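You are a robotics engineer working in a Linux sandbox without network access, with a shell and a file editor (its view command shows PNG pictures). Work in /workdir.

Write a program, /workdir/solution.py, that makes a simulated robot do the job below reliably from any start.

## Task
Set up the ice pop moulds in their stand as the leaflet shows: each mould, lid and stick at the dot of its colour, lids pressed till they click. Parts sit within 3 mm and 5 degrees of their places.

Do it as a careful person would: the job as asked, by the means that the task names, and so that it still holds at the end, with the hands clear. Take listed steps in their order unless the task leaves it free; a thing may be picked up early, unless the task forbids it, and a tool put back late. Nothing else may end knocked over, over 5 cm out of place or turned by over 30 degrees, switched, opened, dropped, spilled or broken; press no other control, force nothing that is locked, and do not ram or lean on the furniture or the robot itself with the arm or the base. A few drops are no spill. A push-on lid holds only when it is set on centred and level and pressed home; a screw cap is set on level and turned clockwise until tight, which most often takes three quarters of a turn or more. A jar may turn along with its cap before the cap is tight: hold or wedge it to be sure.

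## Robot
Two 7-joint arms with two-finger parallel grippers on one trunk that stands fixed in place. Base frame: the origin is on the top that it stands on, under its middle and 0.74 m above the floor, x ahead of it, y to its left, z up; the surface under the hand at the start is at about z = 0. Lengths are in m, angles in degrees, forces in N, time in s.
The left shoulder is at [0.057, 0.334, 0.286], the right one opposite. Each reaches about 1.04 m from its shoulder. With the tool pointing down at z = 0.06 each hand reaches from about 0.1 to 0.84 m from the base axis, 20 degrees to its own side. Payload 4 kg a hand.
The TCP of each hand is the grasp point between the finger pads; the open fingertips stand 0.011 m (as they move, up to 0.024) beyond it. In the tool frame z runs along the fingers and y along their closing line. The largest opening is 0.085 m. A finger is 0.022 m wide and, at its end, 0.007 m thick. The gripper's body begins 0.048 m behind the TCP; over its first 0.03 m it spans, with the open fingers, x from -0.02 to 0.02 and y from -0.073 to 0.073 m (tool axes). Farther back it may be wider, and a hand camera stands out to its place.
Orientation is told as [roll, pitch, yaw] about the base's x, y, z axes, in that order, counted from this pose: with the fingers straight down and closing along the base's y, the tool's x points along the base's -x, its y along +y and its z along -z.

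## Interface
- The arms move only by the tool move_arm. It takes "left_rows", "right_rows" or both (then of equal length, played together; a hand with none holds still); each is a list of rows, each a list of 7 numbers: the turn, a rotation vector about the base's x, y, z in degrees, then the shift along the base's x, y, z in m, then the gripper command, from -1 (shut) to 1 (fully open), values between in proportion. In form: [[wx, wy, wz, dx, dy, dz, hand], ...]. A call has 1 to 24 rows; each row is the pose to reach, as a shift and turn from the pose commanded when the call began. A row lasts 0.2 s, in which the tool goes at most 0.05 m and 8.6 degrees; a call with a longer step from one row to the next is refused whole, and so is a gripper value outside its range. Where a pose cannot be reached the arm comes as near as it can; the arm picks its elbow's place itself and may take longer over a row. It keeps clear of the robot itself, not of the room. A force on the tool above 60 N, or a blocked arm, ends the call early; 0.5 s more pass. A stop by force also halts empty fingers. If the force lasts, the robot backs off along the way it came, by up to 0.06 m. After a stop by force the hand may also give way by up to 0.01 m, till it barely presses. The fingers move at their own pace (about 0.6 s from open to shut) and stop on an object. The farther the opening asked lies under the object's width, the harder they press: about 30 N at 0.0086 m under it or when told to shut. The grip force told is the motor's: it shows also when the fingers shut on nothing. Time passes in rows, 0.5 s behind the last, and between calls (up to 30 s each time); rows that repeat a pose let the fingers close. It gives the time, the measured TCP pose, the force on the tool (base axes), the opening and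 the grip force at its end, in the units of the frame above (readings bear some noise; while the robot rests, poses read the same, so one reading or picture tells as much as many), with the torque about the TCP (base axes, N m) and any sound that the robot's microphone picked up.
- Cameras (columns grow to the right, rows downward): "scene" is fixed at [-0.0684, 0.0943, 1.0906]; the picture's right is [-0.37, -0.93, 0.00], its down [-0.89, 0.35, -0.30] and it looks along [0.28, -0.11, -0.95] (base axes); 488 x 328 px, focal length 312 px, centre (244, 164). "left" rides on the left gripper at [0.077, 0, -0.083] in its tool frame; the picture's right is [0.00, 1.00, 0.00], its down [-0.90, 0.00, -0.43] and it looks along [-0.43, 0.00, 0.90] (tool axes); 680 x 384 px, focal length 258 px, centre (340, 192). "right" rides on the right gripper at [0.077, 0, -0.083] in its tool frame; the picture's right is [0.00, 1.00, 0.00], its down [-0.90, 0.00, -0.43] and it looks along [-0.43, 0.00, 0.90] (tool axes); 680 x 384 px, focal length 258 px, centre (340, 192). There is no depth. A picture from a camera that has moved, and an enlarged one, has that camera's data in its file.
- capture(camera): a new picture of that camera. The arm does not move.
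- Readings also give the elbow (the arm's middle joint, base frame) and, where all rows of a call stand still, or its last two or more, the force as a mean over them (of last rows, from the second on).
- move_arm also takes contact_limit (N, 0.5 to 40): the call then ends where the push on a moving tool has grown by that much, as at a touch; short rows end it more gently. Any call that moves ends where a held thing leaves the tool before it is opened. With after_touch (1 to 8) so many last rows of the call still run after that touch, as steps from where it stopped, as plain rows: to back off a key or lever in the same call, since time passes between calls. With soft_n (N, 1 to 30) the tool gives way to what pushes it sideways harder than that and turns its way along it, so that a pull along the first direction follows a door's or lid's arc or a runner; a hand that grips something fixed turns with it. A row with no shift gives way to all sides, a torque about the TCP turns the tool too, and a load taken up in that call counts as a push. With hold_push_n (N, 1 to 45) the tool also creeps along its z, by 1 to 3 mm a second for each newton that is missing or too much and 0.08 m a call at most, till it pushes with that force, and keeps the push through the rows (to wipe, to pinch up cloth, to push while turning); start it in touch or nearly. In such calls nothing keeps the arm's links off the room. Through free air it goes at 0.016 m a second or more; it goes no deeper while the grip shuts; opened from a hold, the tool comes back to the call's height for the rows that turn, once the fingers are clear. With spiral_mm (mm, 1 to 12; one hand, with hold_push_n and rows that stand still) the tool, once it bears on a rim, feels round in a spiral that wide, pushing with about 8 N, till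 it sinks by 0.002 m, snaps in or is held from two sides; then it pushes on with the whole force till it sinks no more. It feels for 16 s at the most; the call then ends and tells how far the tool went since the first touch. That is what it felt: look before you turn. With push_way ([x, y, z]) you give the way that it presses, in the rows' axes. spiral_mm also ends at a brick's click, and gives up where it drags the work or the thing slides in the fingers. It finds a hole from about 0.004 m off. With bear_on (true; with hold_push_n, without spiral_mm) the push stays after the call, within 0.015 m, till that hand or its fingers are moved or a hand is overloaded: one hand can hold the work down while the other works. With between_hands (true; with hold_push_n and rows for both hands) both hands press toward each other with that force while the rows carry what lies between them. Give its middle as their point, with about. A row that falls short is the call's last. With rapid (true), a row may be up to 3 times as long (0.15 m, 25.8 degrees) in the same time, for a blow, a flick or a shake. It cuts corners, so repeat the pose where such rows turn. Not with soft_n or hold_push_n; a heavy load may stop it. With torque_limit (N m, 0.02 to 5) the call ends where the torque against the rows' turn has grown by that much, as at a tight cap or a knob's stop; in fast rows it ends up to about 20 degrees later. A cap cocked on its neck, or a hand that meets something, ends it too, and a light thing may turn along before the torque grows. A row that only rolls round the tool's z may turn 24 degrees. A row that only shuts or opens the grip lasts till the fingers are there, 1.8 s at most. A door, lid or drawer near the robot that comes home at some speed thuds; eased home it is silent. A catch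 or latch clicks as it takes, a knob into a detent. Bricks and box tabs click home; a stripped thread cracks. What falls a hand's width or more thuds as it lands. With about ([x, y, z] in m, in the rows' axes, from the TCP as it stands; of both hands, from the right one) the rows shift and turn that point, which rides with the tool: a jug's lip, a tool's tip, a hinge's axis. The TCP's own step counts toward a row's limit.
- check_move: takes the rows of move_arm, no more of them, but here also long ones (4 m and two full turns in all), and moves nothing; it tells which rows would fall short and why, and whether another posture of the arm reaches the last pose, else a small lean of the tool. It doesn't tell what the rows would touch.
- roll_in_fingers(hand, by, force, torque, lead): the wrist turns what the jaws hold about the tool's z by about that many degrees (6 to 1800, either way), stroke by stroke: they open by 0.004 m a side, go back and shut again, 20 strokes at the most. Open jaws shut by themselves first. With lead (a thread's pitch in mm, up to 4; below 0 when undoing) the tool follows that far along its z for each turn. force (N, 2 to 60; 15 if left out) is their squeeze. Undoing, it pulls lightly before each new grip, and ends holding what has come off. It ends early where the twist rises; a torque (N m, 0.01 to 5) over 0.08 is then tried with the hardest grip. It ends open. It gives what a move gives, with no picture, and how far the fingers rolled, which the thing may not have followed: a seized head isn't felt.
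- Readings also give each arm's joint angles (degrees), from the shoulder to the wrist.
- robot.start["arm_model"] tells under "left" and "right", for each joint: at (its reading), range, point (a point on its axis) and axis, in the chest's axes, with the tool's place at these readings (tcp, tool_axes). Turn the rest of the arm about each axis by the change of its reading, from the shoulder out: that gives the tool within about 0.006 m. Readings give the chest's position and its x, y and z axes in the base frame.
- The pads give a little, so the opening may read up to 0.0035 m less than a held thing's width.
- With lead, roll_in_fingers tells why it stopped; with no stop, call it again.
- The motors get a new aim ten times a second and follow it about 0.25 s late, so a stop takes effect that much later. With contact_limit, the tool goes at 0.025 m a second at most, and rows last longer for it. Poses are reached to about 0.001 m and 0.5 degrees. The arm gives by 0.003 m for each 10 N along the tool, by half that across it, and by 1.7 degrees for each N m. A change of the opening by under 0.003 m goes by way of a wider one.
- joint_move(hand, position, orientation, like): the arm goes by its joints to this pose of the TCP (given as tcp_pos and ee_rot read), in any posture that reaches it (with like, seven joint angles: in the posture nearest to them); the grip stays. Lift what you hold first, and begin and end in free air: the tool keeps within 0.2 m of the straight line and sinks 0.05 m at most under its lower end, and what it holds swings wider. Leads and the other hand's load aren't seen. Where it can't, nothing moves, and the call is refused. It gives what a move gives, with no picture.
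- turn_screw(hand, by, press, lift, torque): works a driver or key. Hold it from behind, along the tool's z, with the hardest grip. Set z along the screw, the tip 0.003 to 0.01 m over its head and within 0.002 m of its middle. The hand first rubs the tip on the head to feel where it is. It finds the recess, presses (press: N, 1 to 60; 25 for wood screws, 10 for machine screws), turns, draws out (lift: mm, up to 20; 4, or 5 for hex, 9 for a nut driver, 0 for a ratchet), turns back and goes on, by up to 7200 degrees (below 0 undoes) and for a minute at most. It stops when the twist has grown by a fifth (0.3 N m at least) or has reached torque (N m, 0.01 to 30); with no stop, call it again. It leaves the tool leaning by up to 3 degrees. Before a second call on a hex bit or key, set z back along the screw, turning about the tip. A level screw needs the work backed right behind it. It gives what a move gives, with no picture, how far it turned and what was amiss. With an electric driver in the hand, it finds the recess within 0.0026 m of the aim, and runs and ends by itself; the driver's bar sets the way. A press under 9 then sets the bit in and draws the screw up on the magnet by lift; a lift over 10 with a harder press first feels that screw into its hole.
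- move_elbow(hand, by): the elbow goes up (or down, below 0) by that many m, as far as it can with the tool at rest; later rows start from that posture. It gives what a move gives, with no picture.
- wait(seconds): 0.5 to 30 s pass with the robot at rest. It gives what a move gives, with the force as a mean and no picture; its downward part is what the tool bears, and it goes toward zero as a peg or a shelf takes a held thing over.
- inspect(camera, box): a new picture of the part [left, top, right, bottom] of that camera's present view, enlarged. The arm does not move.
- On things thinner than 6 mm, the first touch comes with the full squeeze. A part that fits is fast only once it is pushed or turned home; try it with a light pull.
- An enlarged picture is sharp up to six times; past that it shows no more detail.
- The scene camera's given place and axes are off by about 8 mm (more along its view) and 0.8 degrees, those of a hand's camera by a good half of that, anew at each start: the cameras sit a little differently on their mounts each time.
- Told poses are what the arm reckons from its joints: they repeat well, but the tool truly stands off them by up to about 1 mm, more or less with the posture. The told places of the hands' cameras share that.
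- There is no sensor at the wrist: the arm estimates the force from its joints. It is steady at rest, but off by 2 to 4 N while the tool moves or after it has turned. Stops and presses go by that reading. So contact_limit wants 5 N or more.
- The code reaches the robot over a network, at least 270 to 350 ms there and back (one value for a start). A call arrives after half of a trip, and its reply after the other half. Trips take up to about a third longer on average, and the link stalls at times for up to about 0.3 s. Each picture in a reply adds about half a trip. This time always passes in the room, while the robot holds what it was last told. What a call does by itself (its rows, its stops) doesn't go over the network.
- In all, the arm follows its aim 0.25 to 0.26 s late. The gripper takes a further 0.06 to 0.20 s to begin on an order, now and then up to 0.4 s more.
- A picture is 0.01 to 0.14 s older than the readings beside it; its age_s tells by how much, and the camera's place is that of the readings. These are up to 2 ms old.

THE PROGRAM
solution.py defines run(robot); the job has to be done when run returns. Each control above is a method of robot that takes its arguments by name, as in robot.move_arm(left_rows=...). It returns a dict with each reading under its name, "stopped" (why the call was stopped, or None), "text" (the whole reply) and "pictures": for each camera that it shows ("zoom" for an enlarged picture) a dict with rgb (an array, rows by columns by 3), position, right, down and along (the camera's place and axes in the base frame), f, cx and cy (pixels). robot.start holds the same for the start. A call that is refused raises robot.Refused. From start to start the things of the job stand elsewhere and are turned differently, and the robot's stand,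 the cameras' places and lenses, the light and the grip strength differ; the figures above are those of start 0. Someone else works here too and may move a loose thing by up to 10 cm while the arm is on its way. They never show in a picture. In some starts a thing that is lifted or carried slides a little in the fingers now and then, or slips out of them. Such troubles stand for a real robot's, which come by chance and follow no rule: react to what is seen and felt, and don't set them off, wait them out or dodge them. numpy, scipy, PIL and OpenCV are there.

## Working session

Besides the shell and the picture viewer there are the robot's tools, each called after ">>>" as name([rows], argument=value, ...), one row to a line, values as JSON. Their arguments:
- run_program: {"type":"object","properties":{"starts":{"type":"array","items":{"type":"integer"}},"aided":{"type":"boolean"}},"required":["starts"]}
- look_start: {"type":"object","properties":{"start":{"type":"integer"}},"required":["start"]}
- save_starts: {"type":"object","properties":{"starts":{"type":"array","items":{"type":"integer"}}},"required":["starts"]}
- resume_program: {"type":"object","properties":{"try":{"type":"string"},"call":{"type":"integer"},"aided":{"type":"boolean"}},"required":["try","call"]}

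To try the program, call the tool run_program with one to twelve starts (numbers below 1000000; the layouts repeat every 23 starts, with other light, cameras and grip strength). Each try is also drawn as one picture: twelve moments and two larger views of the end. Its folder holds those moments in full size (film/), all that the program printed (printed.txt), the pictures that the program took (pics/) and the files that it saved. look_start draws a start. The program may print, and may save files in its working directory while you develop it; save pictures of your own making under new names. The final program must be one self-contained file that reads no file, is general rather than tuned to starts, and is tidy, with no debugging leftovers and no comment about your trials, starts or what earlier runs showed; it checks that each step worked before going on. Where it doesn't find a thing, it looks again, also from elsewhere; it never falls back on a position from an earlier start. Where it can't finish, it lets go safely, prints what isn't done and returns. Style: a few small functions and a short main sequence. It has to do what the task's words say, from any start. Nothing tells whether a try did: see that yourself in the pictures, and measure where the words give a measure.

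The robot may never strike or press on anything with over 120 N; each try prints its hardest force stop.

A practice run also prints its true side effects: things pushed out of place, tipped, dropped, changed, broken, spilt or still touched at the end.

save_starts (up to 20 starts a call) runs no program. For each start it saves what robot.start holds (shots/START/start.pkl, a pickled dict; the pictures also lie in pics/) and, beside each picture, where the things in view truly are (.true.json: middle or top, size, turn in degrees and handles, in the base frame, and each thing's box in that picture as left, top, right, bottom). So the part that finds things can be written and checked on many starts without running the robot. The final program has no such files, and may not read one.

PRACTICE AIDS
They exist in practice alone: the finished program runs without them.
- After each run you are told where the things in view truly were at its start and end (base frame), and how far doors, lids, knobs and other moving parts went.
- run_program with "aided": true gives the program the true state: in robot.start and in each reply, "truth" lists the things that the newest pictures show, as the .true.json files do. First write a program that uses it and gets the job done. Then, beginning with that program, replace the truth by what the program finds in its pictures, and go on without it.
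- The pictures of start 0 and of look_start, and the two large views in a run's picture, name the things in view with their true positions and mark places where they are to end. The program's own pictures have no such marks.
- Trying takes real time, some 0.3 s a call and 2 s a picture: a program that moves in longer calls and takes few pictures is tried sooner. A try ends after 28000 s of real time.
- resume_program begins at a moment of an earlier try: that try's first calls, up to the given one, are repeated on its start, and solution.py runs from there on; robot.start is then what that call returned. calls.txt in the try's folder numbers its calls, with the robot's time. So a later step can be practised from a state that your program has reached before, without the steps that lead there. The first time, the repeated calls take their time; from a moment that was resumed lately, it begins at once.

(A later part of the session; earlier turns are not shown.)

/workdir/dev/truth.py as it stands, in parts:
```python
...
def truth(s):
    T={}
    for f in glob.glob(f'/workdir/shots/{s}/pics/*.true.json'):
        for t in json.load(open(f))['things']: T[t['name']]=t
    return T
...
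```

View /workdir/dev/layouts.png

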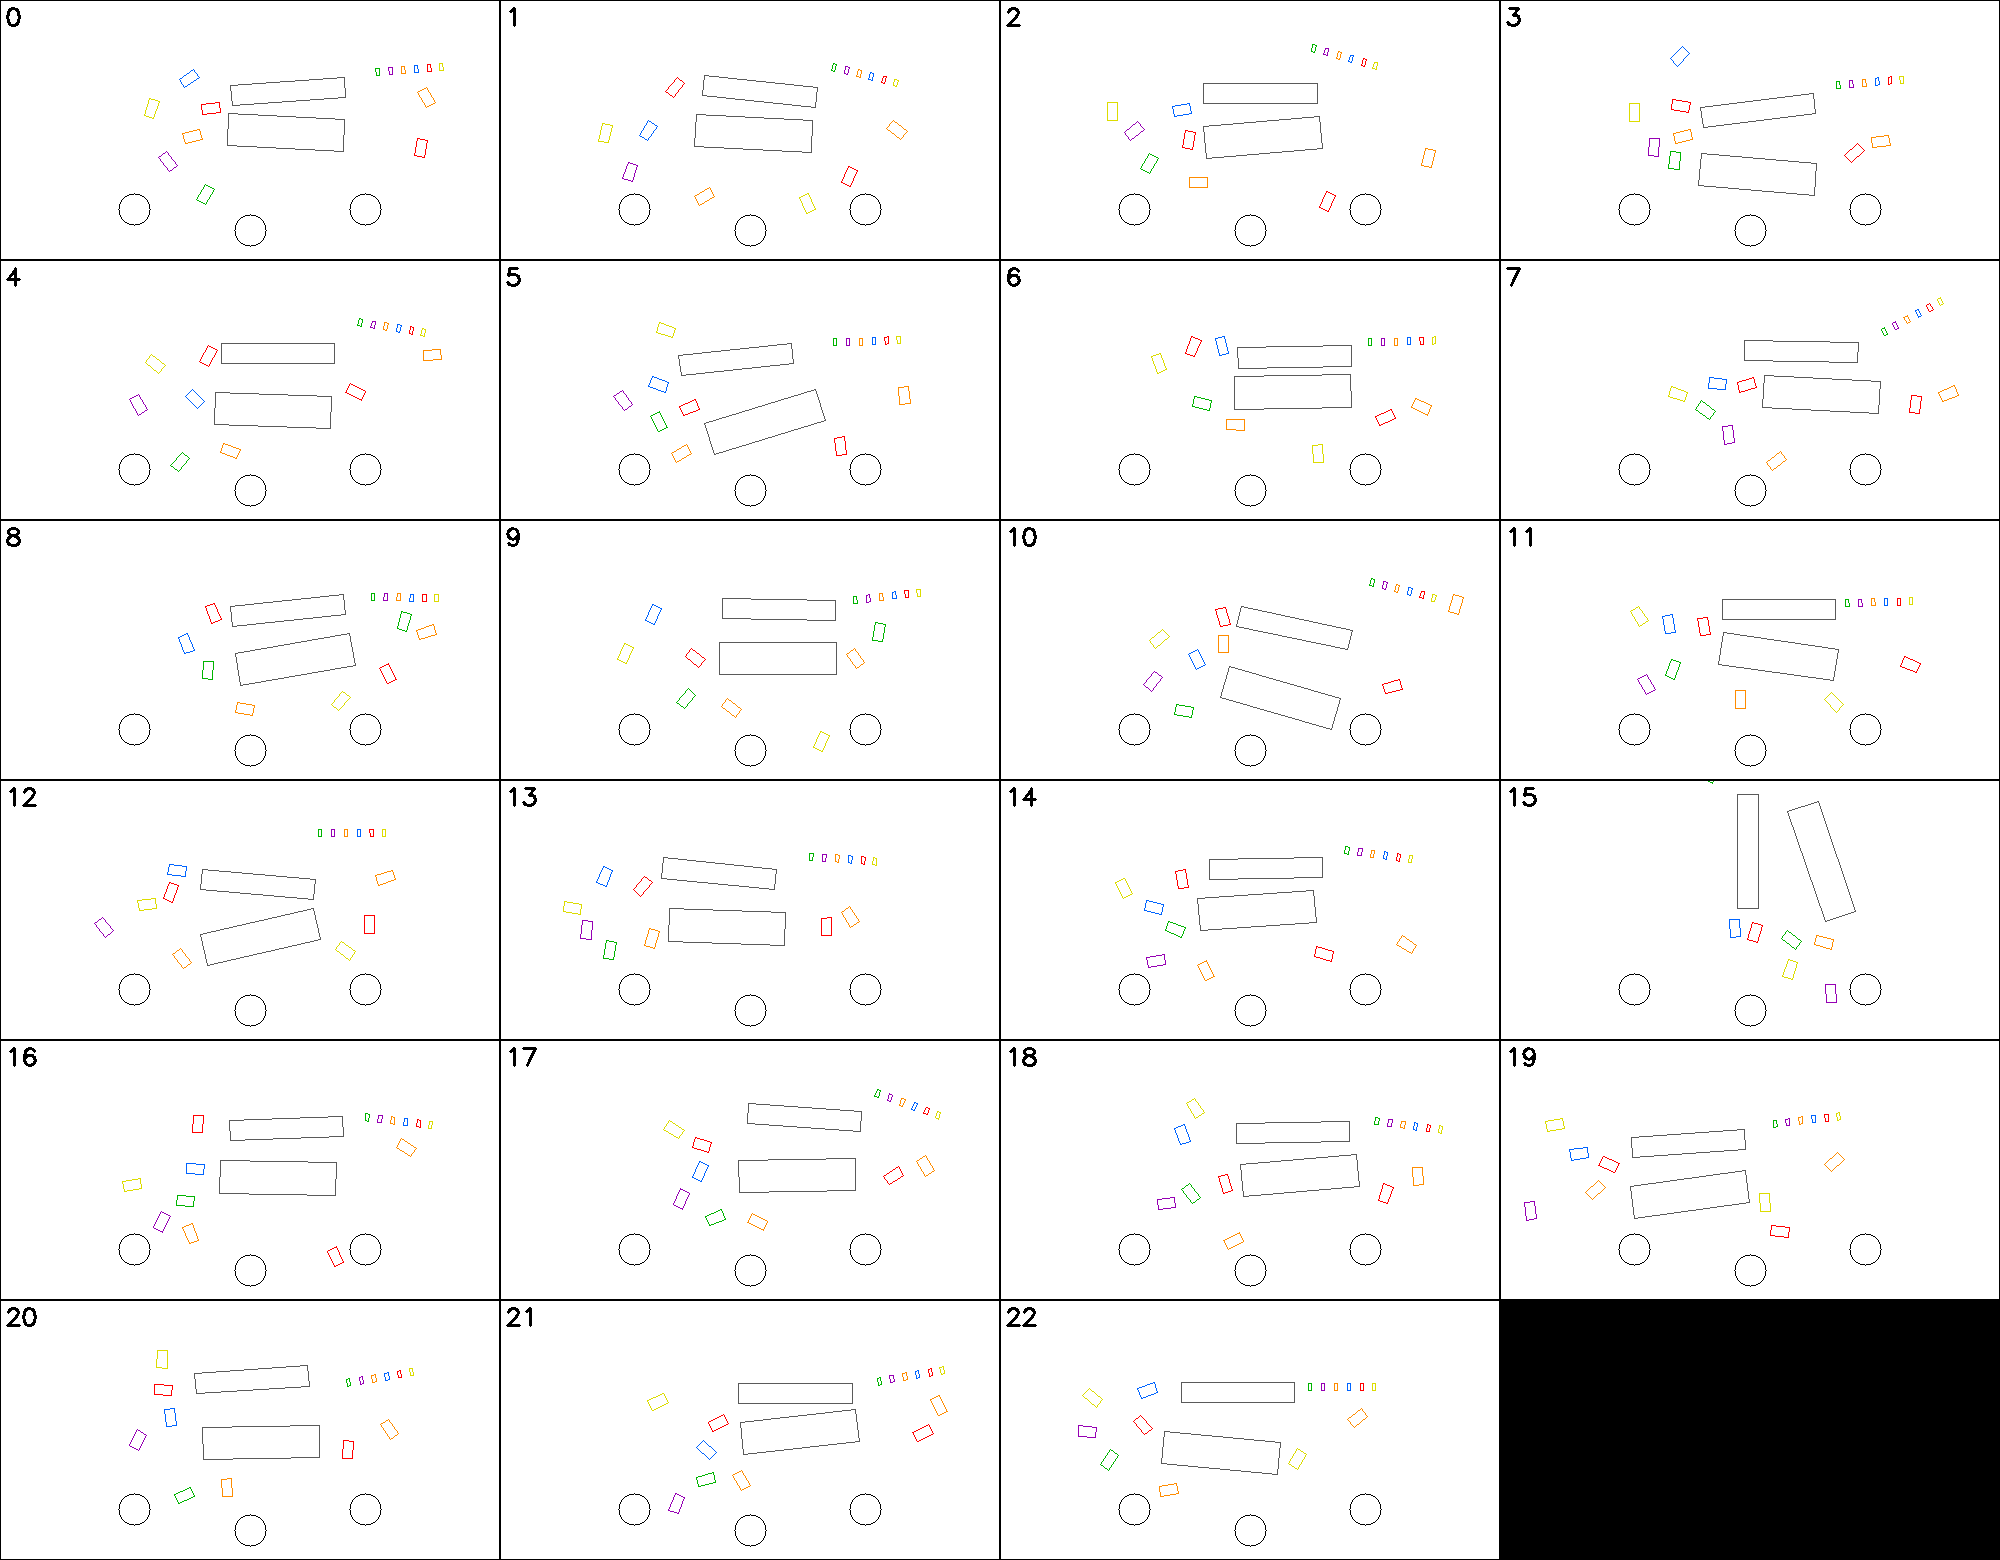

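View /workdir/dev/m1b.png

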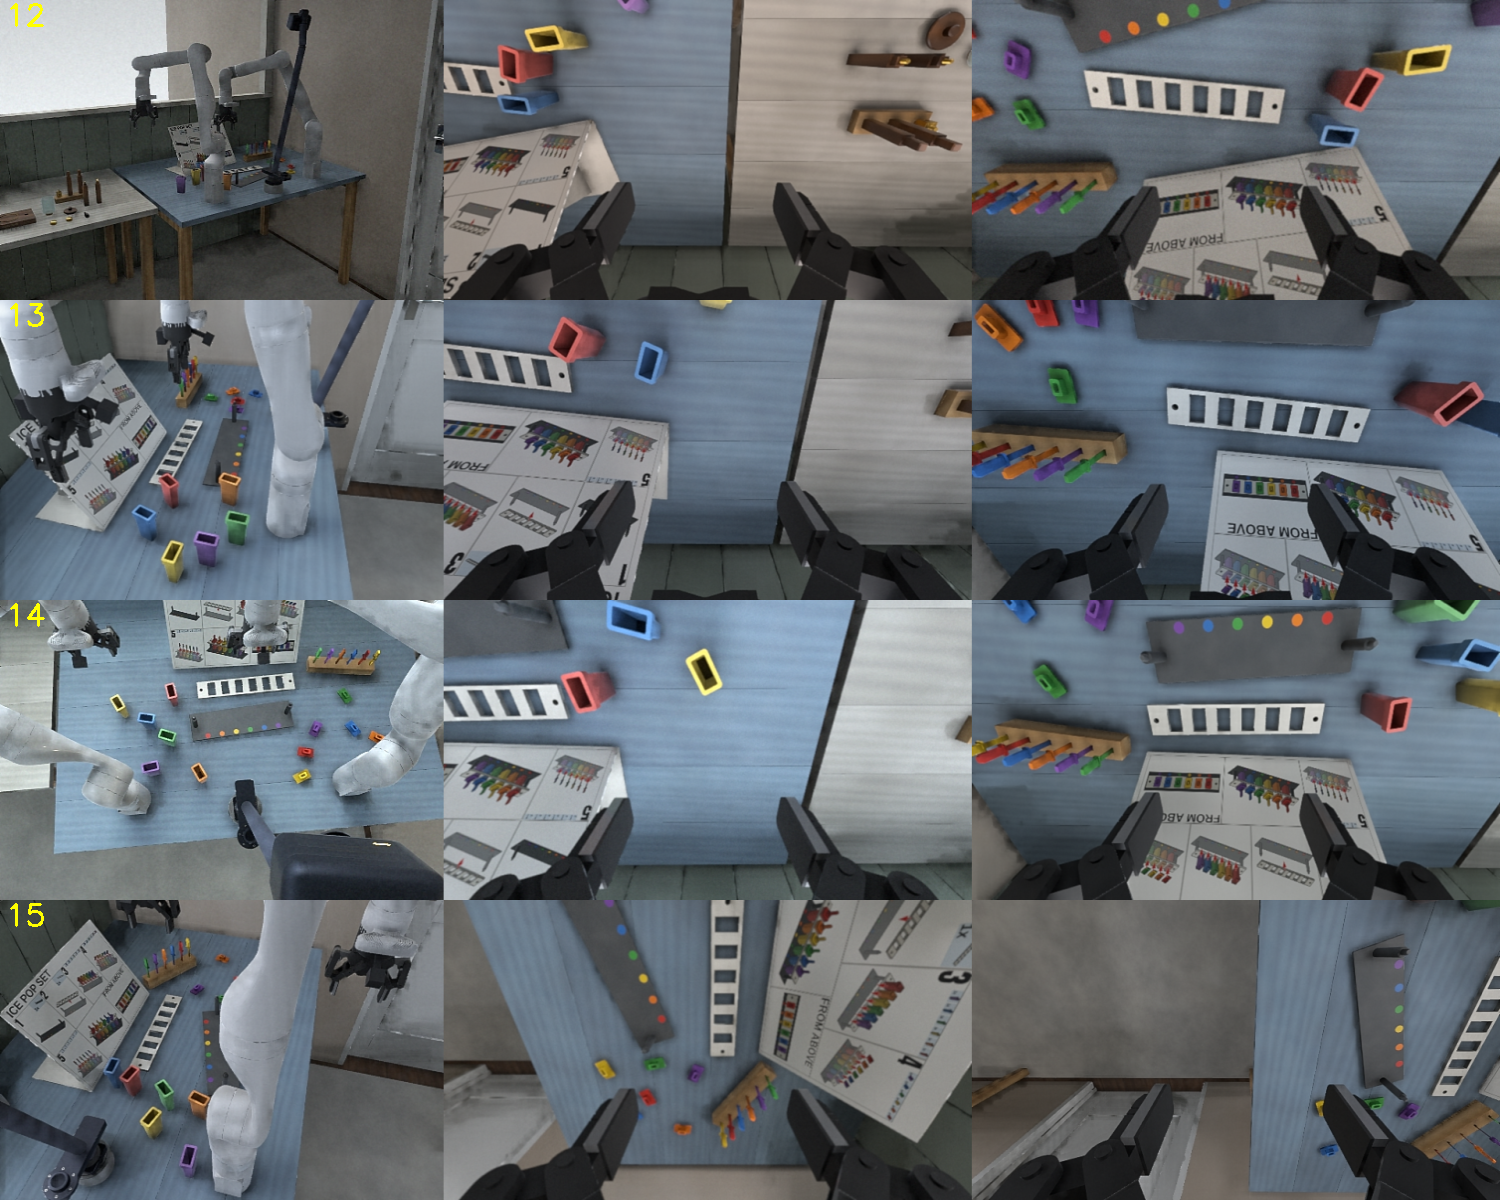

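```bash
cd /workdir; cat > dev/t15.py <<'E'
from truth import *
for n,t in truth(15).items(): print(n,t['centre'],t['yaw'])
E
cd dev; python3 t15.py; cd ..; cat > solution.py <<'E'
import numpy as np, pickle
def run(robot):
    print([m for m in dir(robot) if not m.startswith('_')])
    r=robot.start
    print(r.get('truth'))
    for cam in ('scene',):
        for i,b in enumerate([[170,0,300,110],[200,90,320,180],[290,40,390,160],[140,110,230,220]]):
            z=robot.inspect(camera=cam,box=b)
            p=z['pictures']['zoom']; print({k:(v.shape if k=='rgb' else v) for k,v in p.items()}, z['text'])
    for b in ([235,170,520,384],[290,70,510,150],[70,130,260,190],[110,70,190,130],[520,50,640,170],[280,0,560,80]):
        z=robot.inspect(camera='right',box=b)
        p=z['pictures']['zoom']; print({k:(v.shape if k=='rgb' else v) for k,v in p.items()})
    rows=[[0,0,0,-0.03*i,0,0,1] for i in range(1,5)]
    r=robot.move_arm(right_rows=rows)
    print(r.keys(), r['pictures'].keys(), r['text'])
    print(robot.check_move(right_rows=[[0,0,0,0.9,0,0,1]]))
    print(robot.check_move(right_rows=[[0,0,170,0,0,0,1]]))
    print(robot.check_move(right_rows=[[0,0,-170,0,0,0,1]]))
    print(robot.wait(seconds=0.5)['text'])
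    r=robot.capture(camera='right'); print(r.keys(), r['text'])
E
```

```text
mould stand [0.424, -0.205, 0.043] -161.0
slotted plate [0.453, 0.006, 0.005] 0.0
red mould [0.222, -0.014, 0.042] -106.0
red stick [0.779, 0.031, 0.06] -34.0
orange mould [0.194, -0.212, 0.042] 166.0
orange stick [0.718, 0.073, 0.06] -34.0
yellow mould [0.116, -0.115, 0.042] -109.0
yellow stick [0.807, 0.012, 0.06] -34.0
green mould [0.2, -0.118, 0.042] -38.0
green stick [0.657, 0.114, 0.06] -34.0
blue mould [0.234, 0.043, 0.042] 92.0
blue stick [0.748, 0.052, 0.06] -34.0
purple mould [0.047, -0.231, 0.042] -88.0
purple stick [0.687, 0.094, 0.06] -34.0
red lid [0.746, -0.194, 0.011] -69.0
orange lid [0.864, -0.104, 0.011] 171.0
```

>>> run_program(starts=[0], aided=true)

```text
start 0: the program ran to its end; ended at 10 s after 16 calls; force stops 0; side effects: none; picture: runs/004_start0/film.png
truly, at the start (base frame, m): mould stand middle [0.278, -0.103, 0.043], turned -93.0 degrees; slotted plate middle [0.396, -0.109, 0.005], turned -86.0 degrees; red mould middle [0.348, 0.111, 0.042], turned -174.0 degrees; red stick middle [0.463, -0.512, 0.06], turned -86.0 degrees; orange mould middle [0.267, 0.164, 0.042], turned 15.0 degrees; orange stick middle [0.458, -0.438, 0.06], turned -86.0 degrees; yellow mould middle [0.348, 0.281, 0.042], turned -107.0 degrees; yellow stick middle [0.466, -0.546, 0.06], turned -86.0 degrees; green mould middle [0.101, 0.127, 0.042], turned 60.0 degrees; green stick middle [0.452, -0.365, 0.06], turned -86.0 degrees; blue mould middle [0.433, 0.174, 0.042], turned -145.0 degrees; blue stick middle [0.46, -0.475, 0.06], turned -86.0 degrees; purple mould middle [0.195, 0.234, 0.042], turned 128.0 degrees; purple stick middle [0.455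, -0.402, 0.06], turned -86.0 degrees; red lid middle [0.235, -0.488, 0.011], turned 80.0 degrees; orange lid middle [0.378, -0.505, 0.011], turned -59.0 degrees
truly, at the end (base frame, m): mould stand middle [0.278, -0.103, 0.043], turned -93.0 degrees; slotted plate middle [0.396, -0.109, 0.005], turned -86.0 degrees; red mould middle [0.348, 0.111, 0.042], turned -174.0 degrees; red stick middle [0.463, -0.512, 0.06], turned -86.0 degrees; orange mould middle [0.267, 0.164, 0.042], turned 15.0 degrees; orange stick middle [0.458, -0.438, 0.06], turned -86.0 degrees; yellow mould middle [0.348, 0.281, 0.042], turned -107.0 degrees; yellow stick middle [0.466, -0.546, 0.06], turned -86.0 degrees; green mould middle [0.101, 0.127, 0.042], turned 60.0 degrees; green stick middle [0.452, -0.365, 0.06], turned -86.0 degrees; blue mould middle [0.433, 0.174, 0.042], turned -145.0 degrees; blue stick middle [0.46, -0.475, 0.06], turned -86.0 degrees; purple mould middle [0.195, 0.234, 0.042], turned 128.0 degrees; purple stick middle [0.455, -0.402, 0.06], turned -86.0 degrees; red lid middle [0.235, -0.488, 0.011], turned 80.0 degrees; orange lid middle [0.378, -0.505, 0.011], turned -59.0 degrees
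': [0.267, 0.164, 0.042], 'size': [0.029, 0.05, 0.084], 'yaw': 15.0, 'tilt': 0, 'foot_top_z': [0.0, 0.084]}, {'name': 'orange stick', 'centre': [0.458, -0.438, 0.06], 'size': [0.01, 0.02, 0.11], 'yaw': -86.0, 'tilt': 1, 'foot_top_z': [0.005, 0.115]}, {'name': 'yellow mould', 'centre': [0.348, 0.281, 0.042], 'size': [0.029, 0.05, 0.084], 'yaw': -107.0, 'tilt': 0, 'foot_top_z': [0.0, 0.084]}, {'name': 'yellow stick', 'centre': [0.466, -0.546, 0.06], 'size': [0.01, 0.02, 0.11], 'yaw': -86.0, 'tilt': 1, 'foot_top_z': [0.005, 0.115]}, {'name': 'green mould', 'centre': [0.101, 0.127, 0.042], 'size': [0.029, 0.05, 0.084], 'yaw': 60.0, 'tilt': 0, 'foot_top_z': [0.0, 0.084]}, {'name': 'green stick', 'centre': [0.452, -0.365, 0.06], 'size': [0.01, 0.02, 0.11], 'yaw': -86.0, 'tilt': 1, 'foot_top_z': [0.005, 0.115]}, {'name': 'blue mould', 'centre': [0.433, 0.174, 0.042], 'size': [0.029, 0.05, 0.084], 'yaw': -145.0, 'tilt': 0, 'foot_top_z': [0.0, 0.084]}, {'name': 'blue stick', 'centre': [0.46, -0.475, 0.06], 'size': [0.01, 0.02, 0.11], 'yaw': -86.0, 'tilt': 1, 'foot_top_z': [0.005, 0.115]}, {'name': 'purple mould', 'centre': [0.195, 0.234, 0.042], 'size': [0.029, 0.05, 0.084], 'yaw': 128.0, 'tilt': 0, 'foot_top_z': [0.0, 0.084]}, {'name': 'purple stick', 'centre': [0.455, -0.402, 0.06], 'size': [0.01, 0.02, 0.11], 'yaw': -86.0, 'tilt': 1, 'foot_top_z': [0.005, 0.115]}, {'name': 'red lid', 'centre': [0.235, -0.488, 0.011], 'size': [0.029, 0.05, 0.022], 'yaw': 80.0, 'tilt': 0, 'foot_top_z': [0.0, 0.022]}, {'name': 'orange lid', 'centre': [0.378, -0.505, 0.011], 'size': [0.029, 0.05, 0.022], 'yaw': -59.0, 'tilt': 0, 'foot_top_z': [0.0, 0.022]}], 'pictures': {}}
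t: 9.2
left_tcp_pos: [0.4074, 0.2129, 0.329]
left_ee_rot: [0.1, -0.1, 0.1]
left_force: [-1.1, -0.5, -0.7]
left_mean force: [-0.68, -0.5, -0.51]
left_ft_torque: [0.07, -0.15, -0.09]
left_opening: 0.0852
left_finger_force: 0.1
left_joint angles: [-36.8, 28.2, -84.7, 92.1, 28.3, 85.6, 130.4]
left_elbow: [0.2081, 0.455, 0.6599]
right_tcp_pos: [0.2939, -0.2002, 0.3632]
right_ee_rot: [-0.1, 0.0, 0.1]
right_force: [0.7, 0.4, 0.3]
right_mean force: [0.84, 0.33, 0.43]
right_ft_torque: [-0.07, 0.05, -0.05]
right_opening: 0.0852
right_finger_force: 0.0
right_joint angles: [-49.1, -13.7, -59.8, 100.6, -11.7, 86.5, 170.9]
right_elbow: [-0.015, -0.256, 0.693]
chest position: [-0.0003, 0.0, 0.2858]
chest axes: [[1.0, 0.0, 0.0], [0.0, 1.0, 0.0], [0.0, 0.0, 1.0]]
dict_keys(['stopped', 'text', 'taken', 'truth', 'pictures']) taken
```

```bash
cd /workdir; ls runs/004_start0 runs/004_start0/pics; cut -c1-600 runs/004_start0/printed.txt | head -60; cat runs/004_start0/calls.txt | cut -c1-200
```

```text
runs/004_start0:
calls.txt
film
film.png
pics
printed.txt
solution.py

runs/004_start0/pics:
000_left.json
000_left.png
000_right.json
000_right.png
000_scene.json
000_scene.png
001_zoom.json
001_zoom.png
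002_zoom.json
002_zoom.png
003_zoom.json
003_zoom.png
004_zoom.json
004_zoom.png
005_zoom.json
005_zoom.png
006_zoom.json
006_zoom.png
007_zoom.json
007_zoom.png
008_zoom.json
008_zoom.png
009_zoom.json
009_zoom.png
010_zoom.json
010_zoom.png
017_right.json
017_right.png
['Refused', 'start']
[{'name': 'mould stand', 'centre': [0.278, -0.103, 0.043], 'size': [0.332, 0.092, 0.086], 'yaw': -93.0, 'tilt': 0, 'foot_top_z': [0.0, 0.086]}, {'name': 'slotted plate', 'centre': [0.396, -0.109, 0.005], 'size': [0.324, 0.058, 0.009], 'yaw': -86.0, 'tilt': 0, 'foot_top_z': [0.0, 0.009]}, {'name': 'red mould', 'centre': [0.348, 0.111, 0.042], 'size': [0.029, 0.05, 0.084], 'yaw': -174.0, 'tilt': 0, 'foot_top_z': [0.0, 0.084]}, {'name': 'red stick', 'centre': [0.463, -0.512, 0.06], 'size': [0.01, 0.02, 0.11], 'yaw': -86.0, 'tilt': 1, 'foot_top_z': [0.005, 0.115]}, {'name': 'orange mould', 'centre
{'position': array([-0.0684,  0.0943,  1.0906]), 'right': array([-0.3657, -0.9307,  0.    ]), 'down': array([-0.8876,  0.3488, -0.3008]), 'along': array([ 0.2799, -0.11  , -0.9537]), 'f': 931.8, 'cx': 270.8, 'cy': 489.0, 'age_s': 0.039, 'rgb': (328, 488, 3)} 2.98 times; it has an f, cx and cy of its own
{'position': array([-0.0684,  0.0943,  1.0906]), 'right': array([-0.3657, -0.9307,  0.    ]), 'down': array([-0.8876,  0.3488, -0.3008]), 'along': array([ 0.2799, -0.11  , -0.9537]), 'f': 1138.9, 'cx': 185.7, 'cy': 269.7, 'age_s': 0.02, 'rgb': (328, 488, 3)} 3.64 times; it has an f, cx and cy of its own
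{'position': array([-0.0684,  0.0943,  1.0906]), 'right': array([-0.3657, -0.9307,  0.    ]), 'down': array([-0.8876,  0.3488, -0.3008]), 'along': array([ 0.2799, -0.11  , -0.9537]), 'f': 854.2, 'cx': -18.4, 'cy': 338.9, 'age_s': 0.025, 'rgb': (328, 488, 3)} 2.73 times; it has an f, cx and cy of its own
{'position': array([-0.0684,  0.0943,  1.0906]), 'right': array([-0.3657, -0.9307,  0.    ]), 'down': array([-0.8876,  0.3488, -0.3008]), 'along': array([ 0.2799, -0.11  , -0.9537]), 'f': 931.8, 'cx': 419.9, 'cy': 161.0, 'age_s': 0.039, 'rgb': (328, 488, 3)} 2.98 times; it has an f, cx and cy of its own
{'position': array([ 0.3374, -0.2004,  0.4466]), 'right': array([-1.3e-03,  1.0e+00, -6.0e-04]), 'down': array([0.9015, 0.0014, 0.4327]), 'along': array([ 4.327e-01,  1.000e-04, -9.015e-01]), 'f': 462.9, 'cx': 272.7, 'cy': 39.5, 'age_s': 0.029, 'rgb': (384, 680, 3)}
{'position': array([ 0.3374, -0.2004,  0.4466]), 'right': array([-1.3e-03,  1.0e+00, -6.0e-04]), 'down': array([0.9015, 0.0014, 0.4327]), 'along': array([ 4.327e-01,  1.000e-04, -9.015e-01]), 'f': 797.3, 'cx': 154.5, 'cy': 445.5, 'age_s': 0.041, 'rgb': (384, 680, 3)}
{'position': array([ 0.3374, -0.2004,  0.4466]), 'right': array([-1.4e-03,  1.0e+00, -6.0e-04]), 'down': array([0.9015, 0.0014, 0.4327]), 'along': array([ 4.327e-01,  1.000e-04, -9.015e-01]), 'f': 923.2, 'cx': 966.3, 'cy': 306.5, 'age_s': 0.032, 'rgb': (384, 680, 3)}
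{'position': array([ 0.3374, -0.2004,  0.4466]), 'right': array([-1.3e-03,  1.0e+00, -5.0e-04]), 'down': array([0.9015, 0.0014, 0.4327]), 'along': array([ 4.327e-01,  1.000e-04, -9.015e-01]), 'f': 1650.9, 'cx': 1556.0, 'cy': 780.8, 'age_s': 0.036, 'rgb': (384, 680, 3)}
{'position': array([ 0.3374, -0.2004,  0.4466]), 'right': array([-1.3e-03,  1.0e+00, -6.0e-04]), 'down': array([0.9015, 0.0014, 0.4327]), 'along': array([ 4.327e-01,  1.000e-04, -9.015e-01]), 'f': 825.4, 'cx': -408.0, 'cy': 454.4, 'age_s': 0.024, 'rgb': (384, 680, 3)}
{'position': array([ 0.3374, -0.2004,  0.4466]), 'right': array([-1.3e-03,  1.0e+00, -6.0e-04]), 'down': array([0.9015, 0.0013, 0.4327]), 'along': array([ 4.327e-01,  1.000e-04, -9.015e-01]), 'f': 626.4, 'cx': 145.7, 'cy': 466.3, 'age_s': 0.042, 'rgb': (384, 680, 3)}
dict_keys(['stopped', 'text', 't', 'left_tcp_pos', 'left_ee_rot', 'left_force', 'left_ft_torque', 'left_opening', 'left_finger_force', 'left_joint angles', 'left_elbow', 'right_tcp_pos', 'right_ee_rot', 'right_force', 'right_ft_torque', 'right_opening', 'right_finger_force', 'right_joint angles', 'right_elbow', "right joints allow a turn about the tool's z of", 'chest position', 'chest axes', 'truth', 'pictures']) dict_keys([]) t: 6.8
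left_tcp_pos: [0.4074, 0.2129, 0.3289]
left_ee_rot: [0.1, 0.0, 0.1]
left_force: [-0.2, -0.9, 0.1]
left_ft_torque: [0.1, -0.02, -0.03]
left_opening: 0.0852
left_finger_force: 0.1
left_joint angles: [-36.8, 28.3, -84.7, 92.1, 28.3, 85.7, 130.4]
left_elbow: [0.208, 0.455, 0.659]
right_tcp_pos: [0.2935, -0.2, 0.3632]
right_ee_rot: [0.0, -0.2, 0.1]
right_force: [1.5, 0.1, 0.5]
right_ft_torque: [0.02, 0.22, -0.06]
right_opening: 0.0852
right_finger_force: 0.1
right_joint angles: [-48.9, -14.0, -59.3, 100.7, -11.9, 86.4, 171.2]
right_elbow: [-0.017, -0.2549, 0.693]
right joints allow a turn about the tool's z of: [360.0, -10.0]
chest position: [-0.0003, 0.0, 0.2858]
chest axes: [[1.0, 0.0, 0.0], [0.0, 1.0, 0.0], [0.0, 0.0, 1.0]]
{'stopped': None, 'text': 'right hand would fall short: row 1 (row 1: joint 6 at its end (1 is at the shoulder); short by 0.524 m and 0.0 degrees; no clear posture reaches the last pose from here)', 'right hand would fall short': 'row 1 (row 1: joint 6 at its end (1 is at the shoulder); short by 0.524 m and 0.0 degrees; no clear posture reaches the last pose from here)', 'truth': [{'name': 'mould stand', 'centre': [0.278, -0.103, 0.043], 'size': [0.332, 0.092, 0.086], 'yaw': -93.0, 'tilt': 0, 'foot_top_z': [0.0, 0.086]}, {'name': 'slotted plate', 'centre': [0.396, -0.109, 0.005], 'size': [0.32
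{'stopped': None, 'text': 'right hand would fall short: row 1 (row 1: joint 6, 7 at its end (1 is at the shoulder); short by 0.001 m and 68.0 degrees; another posture of the arm reaches the last pose)', 'right hand would fall short': 'row 1 (row 1: joint 6, 7 at its end (1 is at the shoulder); short by 0.001 m and 68.0 degrees; another posture of the arm reaches the last pose)', 'truth': [{'name': 'mould stand', 'centre': [0.278, -0.103, 0.043], 'size': [0.332, 0.092, 0.086], 'yaw': -93.0, 'tilt': 0, 'foot_top_z': [0.0, 0.086]}, {'name': 'slotted plate', 'centre': [0.396, -0.109, 0.005], 'size
{'stopped': None, 'text': 'every row is in reach', 'every row is in reach': '', 'truth': [{'name': 'mould stand', 'centre': [0.278, -0.103, 0.043], 'size': [0.332, 0.092, 0.086], 'yaw': -93.0, 'tilt': 0, 'foot_top_z': [0.0, 0.086]}, {'name': 'slotted plate', 'centre': [0.396, -0.109, 0.005], 'size': [0.324, 0.058, 0.009], 'yaw': -86.0, 'tilt': 0, 'foot_top_z': [0.0, 0.009]}, {'name': 'red mould', 'centre': [0.348, 0.111, 0.042], 'size': [0.029, 0.05, 0.084], 'yaw': -174.0, 'tilt': 0, 'foot_top_z': [0.0, 0.084]}, {'name': 'red stick', 'centre': [0.463, -0.512, 0.06], 'size': [0.01, 0.02, 0.11],
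t: 9.2
left_tcp_pos: [0.4074, 0.2129, 0.329]
left_ee_rot: [0.1, -0.1, 0.1]
left_force: [-1.1, -0.5, -0.7]
left_mean force: [-0.68, -0.5, -0.51]
left_ft_torque: [0.07, -0.15, -0.09]
left_opening: 0.0852
left_finger_force: 0.1
left_joint angles: [-36.8, 28.2, -84.7, 92.1, 28.3, 85.6, 130.4]
left_elbow: [0.2081, 0.455, 0.6599]
right_tcp_pos: [0.2939, -0.2002, 0.3632]
right_ee_rot: [-0.1, 0.0, 0.1]
right_force: [0.7, 0.4, 0.3]
right_mean force: [0.84, 0.33, 0.43]
right_ft_torque: [-0.07, 0.05, -0.05]
right_opening: 0.0852
right_finger_force: 0.0
right_joint angles: [-49.1, -13.7, -59.8, 100.6, -11.7, 86.5, 170.9]
right_elbow: [-0.015, -0.256, 0.693]
chest position: [-0.0003, 0.0, 0.2858]
chest axes: [[1.0, 0.0, 0.0], [0.0, 1.0, 0.0], [0.0, 0.0, 1.0]]
dict_keys(['stopped', 'text', 'taken', 'truth', 'pictures']) taken
1 0.2 s inspect
2 0.8 s inspect
3 1.2 s inspect
4 1.7 s inspect
5 2.2 s inspect
6 2.7 s inspect
7 3.2 s inspect
8 3.6 s inspect
9 4.2 s inspect
10 4.6 s inspect
11 6.8 s move_arm
12 7.2 s check_move
13 7.5 s check_move
14 7.9 s check_move
15 9.2 s wait
16 9.5 s capture
```

```bash
cd /workdir; python3 -c "
import cv2,numpy as np
p='runs/004_start0/pics/'
I=[cv2.imread(p+'%03d_zoom.png'%i) for i in range(1,11)]
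cv2.imwrite('dev/a.png',cv2.resize(np.vstack([np.hstack(I[:2]),np.hstack(I[2:4])]),None,fx=1.5,fy=1.5))
cv2.imwrite('dev/b.png',np.vstack([np.hstack(I[4:6]),np.hstack(I[6:8]),np.hstack(I[8:10])]))
"
```

```text
(no output)
```

View /workdir/dev/a.png

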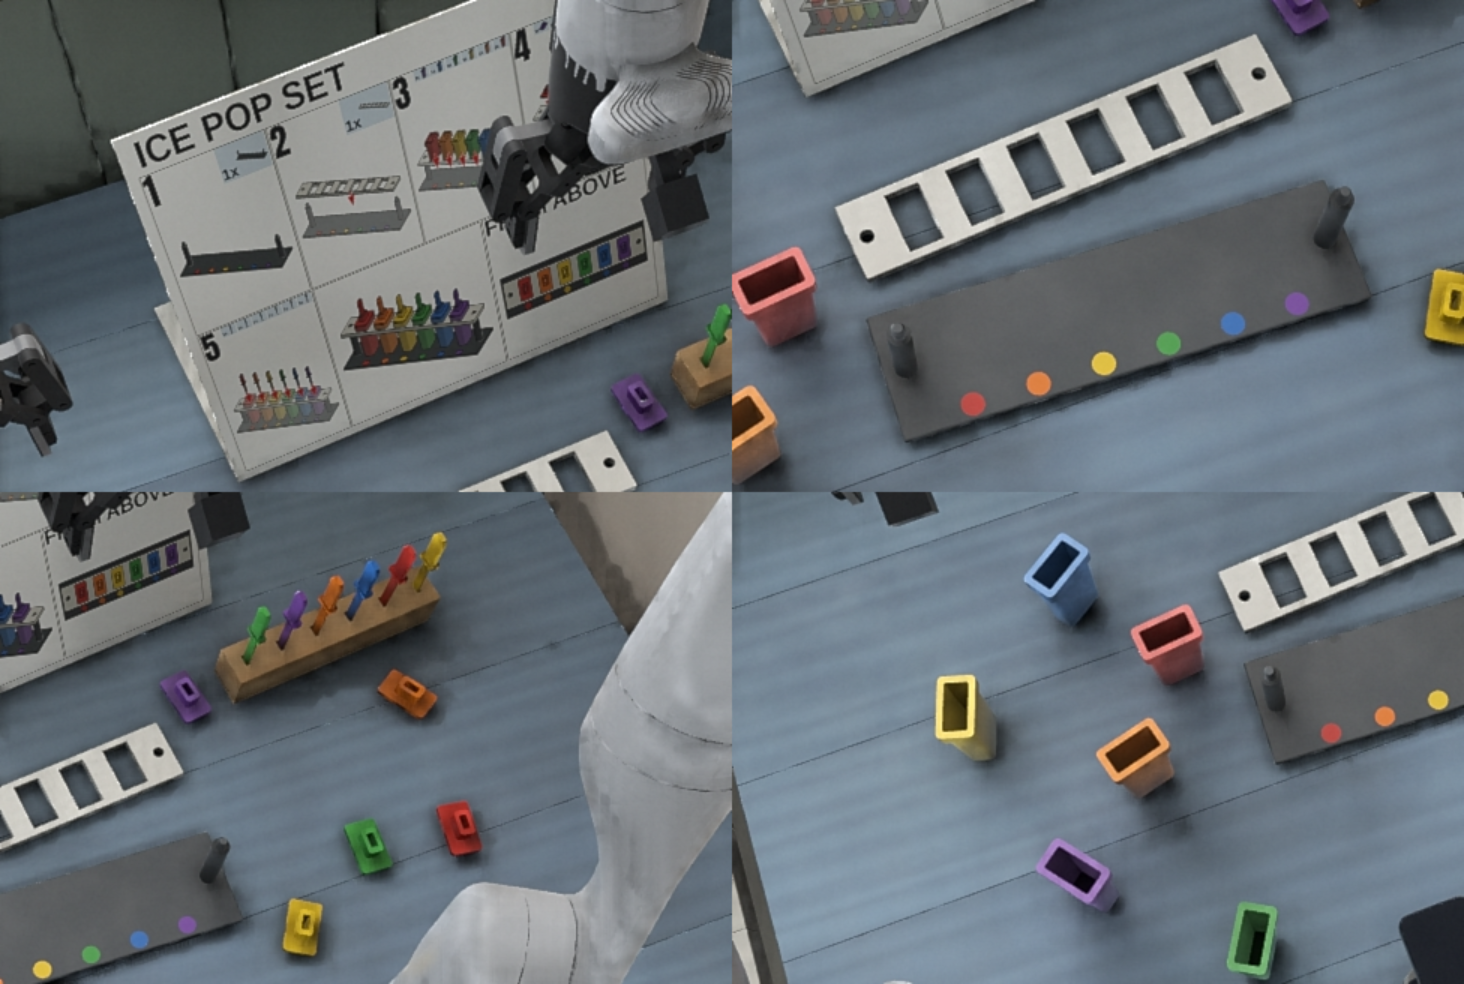

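View /workdir/dev/b.png

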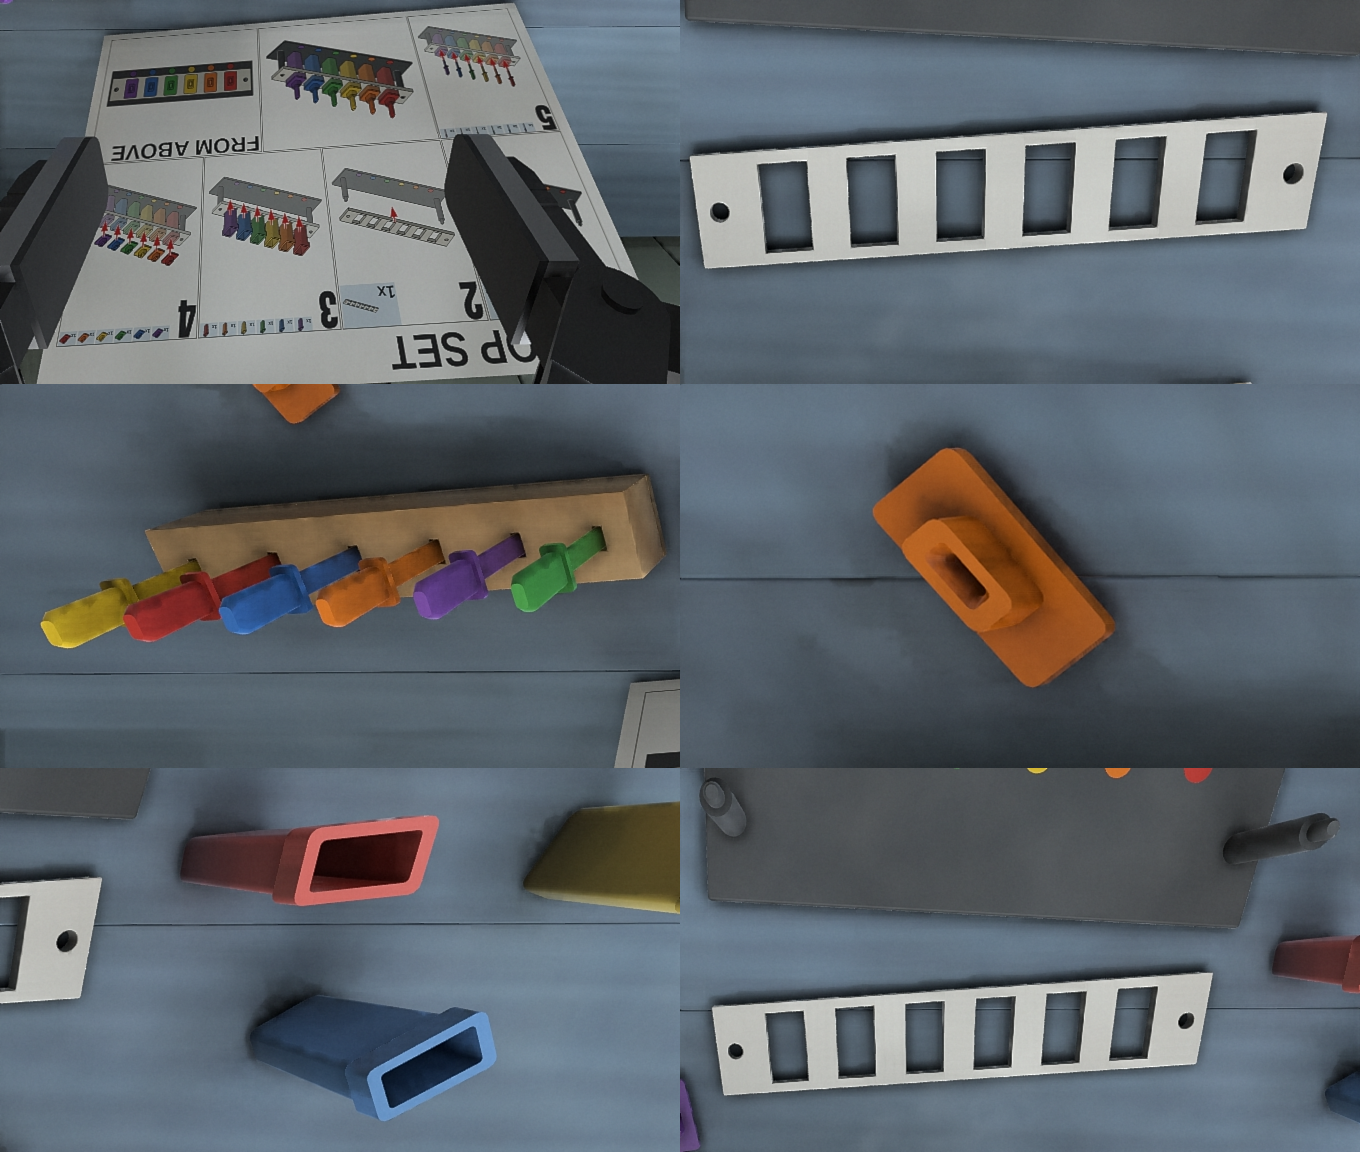

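```bash
cd /workdir; python3 - <<'E'
import sys; sys.path.insert(0,'dev')
from truth import *
S={}
for s in range(23):
    for n,t in truth(s).items(): S.setdefault(n.split()[-1],set()).add((tuple(t['size']),tuple(t['foot_top_z'])))
print(S)
E
cat > dev/base0.py <<'E'
import numpy as np, pickle, time
from scipy.spatial.transform import Rotation as Rot
DOWN=np.diag([-1.,1,-1])
def pose(p=(0,0,0),R=np.eye(3)):
    T=np.eye(4); T[:3,:3]=R; T[:3,3]=p; return T
def rz(a): return Rot.from_euler('z',a,degrees=True).as_matrix()
def ry(a): return Rot.from_euler('y',a,degrees=True).as_matrix()
def rx(a): return Rot.from_euler('x',a,degrees=True).as_matrix()
def tool(p,yaw,pitch=0,roll=0): return pose(p,rz(yaw)@ry(pitch)@rx(roll)@DOWN)
class Bot:
    def __init__(s,robot):
        s.r=robot; s.st=robot.start; s.grip={'left':1.,'right':1.}; s.log=[]
    def T(s,h): return pose(s.st[h+'_tcp_pos'],Rot.from_euler('xyz',s.st[h+'_ee_rot'],degrees=True).as_matrix()@DOWN)
    def call(s,h,rows,**k):
        s.st=s.r.move_arm(**{h+'_rows':rows},**k)
        if s.st['stopped'] or 'short' in s.st['text']: print('STOP',s.st['stopped'],[l for l in s.st['text'].split('\n') if 'short' in l])
        return s.st
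    def go(s,h,T,step=0.04,turn=8.,**k):
        A=s.T(h); w=Rot.from_matrix(T[:3,:3]@A[:3,:3].T).as_rotvec(degrees=True); d=T[:3,3]-A[:3,3]
        n=int(max(1,np.ceil(np.linalg.norm(d)/step),np.ceil(np.linalg.norm(w)/turn)))
        done=0
        while done<n:
            m=min(24,n-done)
            s.call(h,[[*(w*i/n),*(d*i/n),s.grip[h]] for i in range(1,m+1)],**k); done+=m
            if s.st['stopped']: break
        return s.st
    def jgo(s,h,T,like=None):
        e=Rot.from_matrix(T[:3,:3]@DOWN).as_euler('xyz',degrees=True)
        k={} if like is None else {'like':list(like)}
        s.st=s.r.joint_move(hand=h,position=T[:3,3].tolist(),orientation=e.tolist(),**k); return s.st
    def opening(s,h,w):
        s.grip[h]=float(np.clip(w/0.0425-1,-1,1)); return s.call(h,[[0,0,0,0,0,0,s.grip[h]]])
    def keep(s,tag,h,p):
        s.log.append(dict(tag=tag,cam=h,pic=p,T={k:s.T(k) for k in ('left','right')},st={k:v for k,v in s.st.items() if k not in('pictures','truth','arm_model','text')}))
    def snap(s,h,tag):
        p=s.r.capture(camera=h)['pictures'][h]; s.keep(tag,h,p); s.last=p; return p
    def zoom(s,h,tag,pt,half):
        if h=='scene': p=s.r.start['pictures']['scene']; c=p['position']; A=np.array([p['right'],p['down'],p['along']]); f,cx,cy=p['f'],244,164
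        else:
            T=s.T(h); c=T[:3,:3]@[.077,0,-.083]+T[:3,3]; A=np.array([[0,1,0],[-.9015,0,-.4327],[-.4327,0,.9015]])@T[:3,:3].T; f,cx,cy=257.9,340,192
        q=A@(np.array(pt)-c); u,v=cx+f*q[0]/q[2],cy+f*q[1]/q[2]; r=max(f*half/q[2],cy/6)
        b=[int(max(0,u-r)),int(max(0,v-r)),int(min(2*cx,u+r)),int(min(2*cy,v+r))]
        try: p=s.r.inspect(camera=h,box=b)['pictures']['zoom']
        except s.r.Refused as e: print('refused',tag,b,e); return
        s.keep(tag,h,p); return p
    def save(s): pickle.dump(s.log,open('log.pkl','wb'))
    def show(s,h,tag=''):
        st=s.st; print(tag,'t',st['t'],st[h+'_tcp_pos'],st[h+'_ee_rot'],'F',st[h+'_force'],'w',st[h+'_opening'],st[h+'_finger_force'],'q',st[h+'_joint angles'],st['stopped'])
def look_pose(target,dist,yaw,pitch=0,roll=0,off=25.6):
    R=rz(yaw)@ry(pitch)@rx(roll)@DOWN
    d=R@[-np.sin(np.radians(off)),0,np.cos(np.radians(off))]
    return pose(np.array(target)-dist*d-R@[.077,0,-.083],R)
E
cat > dev/e1.py <<'E'
def run(robot):
    b=Bot(robot); t0=time.time()
    try:
        b.go('left',tool((0.35,0.5,0.35),-30)); b.show('left')
        h='right'; P=(0.36,-0.109,0)
        for yaw,pitch,roll,dist in [(-20,10,0,.36),(-60,0,0,.3),(-90,20,0,.28),(-130,0,15,.34),(-180,10,0,.36),(-180,25,0,.36),(-230,0,-15,.33),(-270,15,0,.28)]:
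            T=look_pose(P,dist,yaw,pitch,roll,off=12); b.go(h,T); b.show(h,str(T[:3,3].round(4))); b.snap(h,'cal')
            b.zoom(h,'plateL',(0.39,0.0,0.009),0.06); b.zoom(h,'plateR',(0.403,-0.22,0.009),0.06)
            b.zoom(h,'postL',(0.286,0.045,0.05),0.06); b.zoom(h,'postR',(0.27,-0.25,0.05),0.06)
        print('time',time.time()-t0)
        b.go(h,tool((0.3,-0.3,0.3),-180))
        for w in (0.085,0.06,0.04,0.02,0.0):
            b.opening(h,w); b.show(h,'open'); b.snap(h,'fingers')
        print('time',time.time()-t0)
    finally:
        b.save()
E
cat dev/base0.py dev/e1.py > solution.py
```

```text
{'stand': {((0.332, 0.092, 0.086), (0.0, 0.086))}, 'plate': {((0.324, 0.058, 0.009), (0.0, 0.009))}, 'mould': {((0.029, 0.05, 0.084), (0.0, 0.084))}, 'stick': {((0.01, 0.02, 0.11), (0.005, 0.115))}, 'lid': {((0.029, 0.05, 0.022), (0.0, 0.022))}}
```

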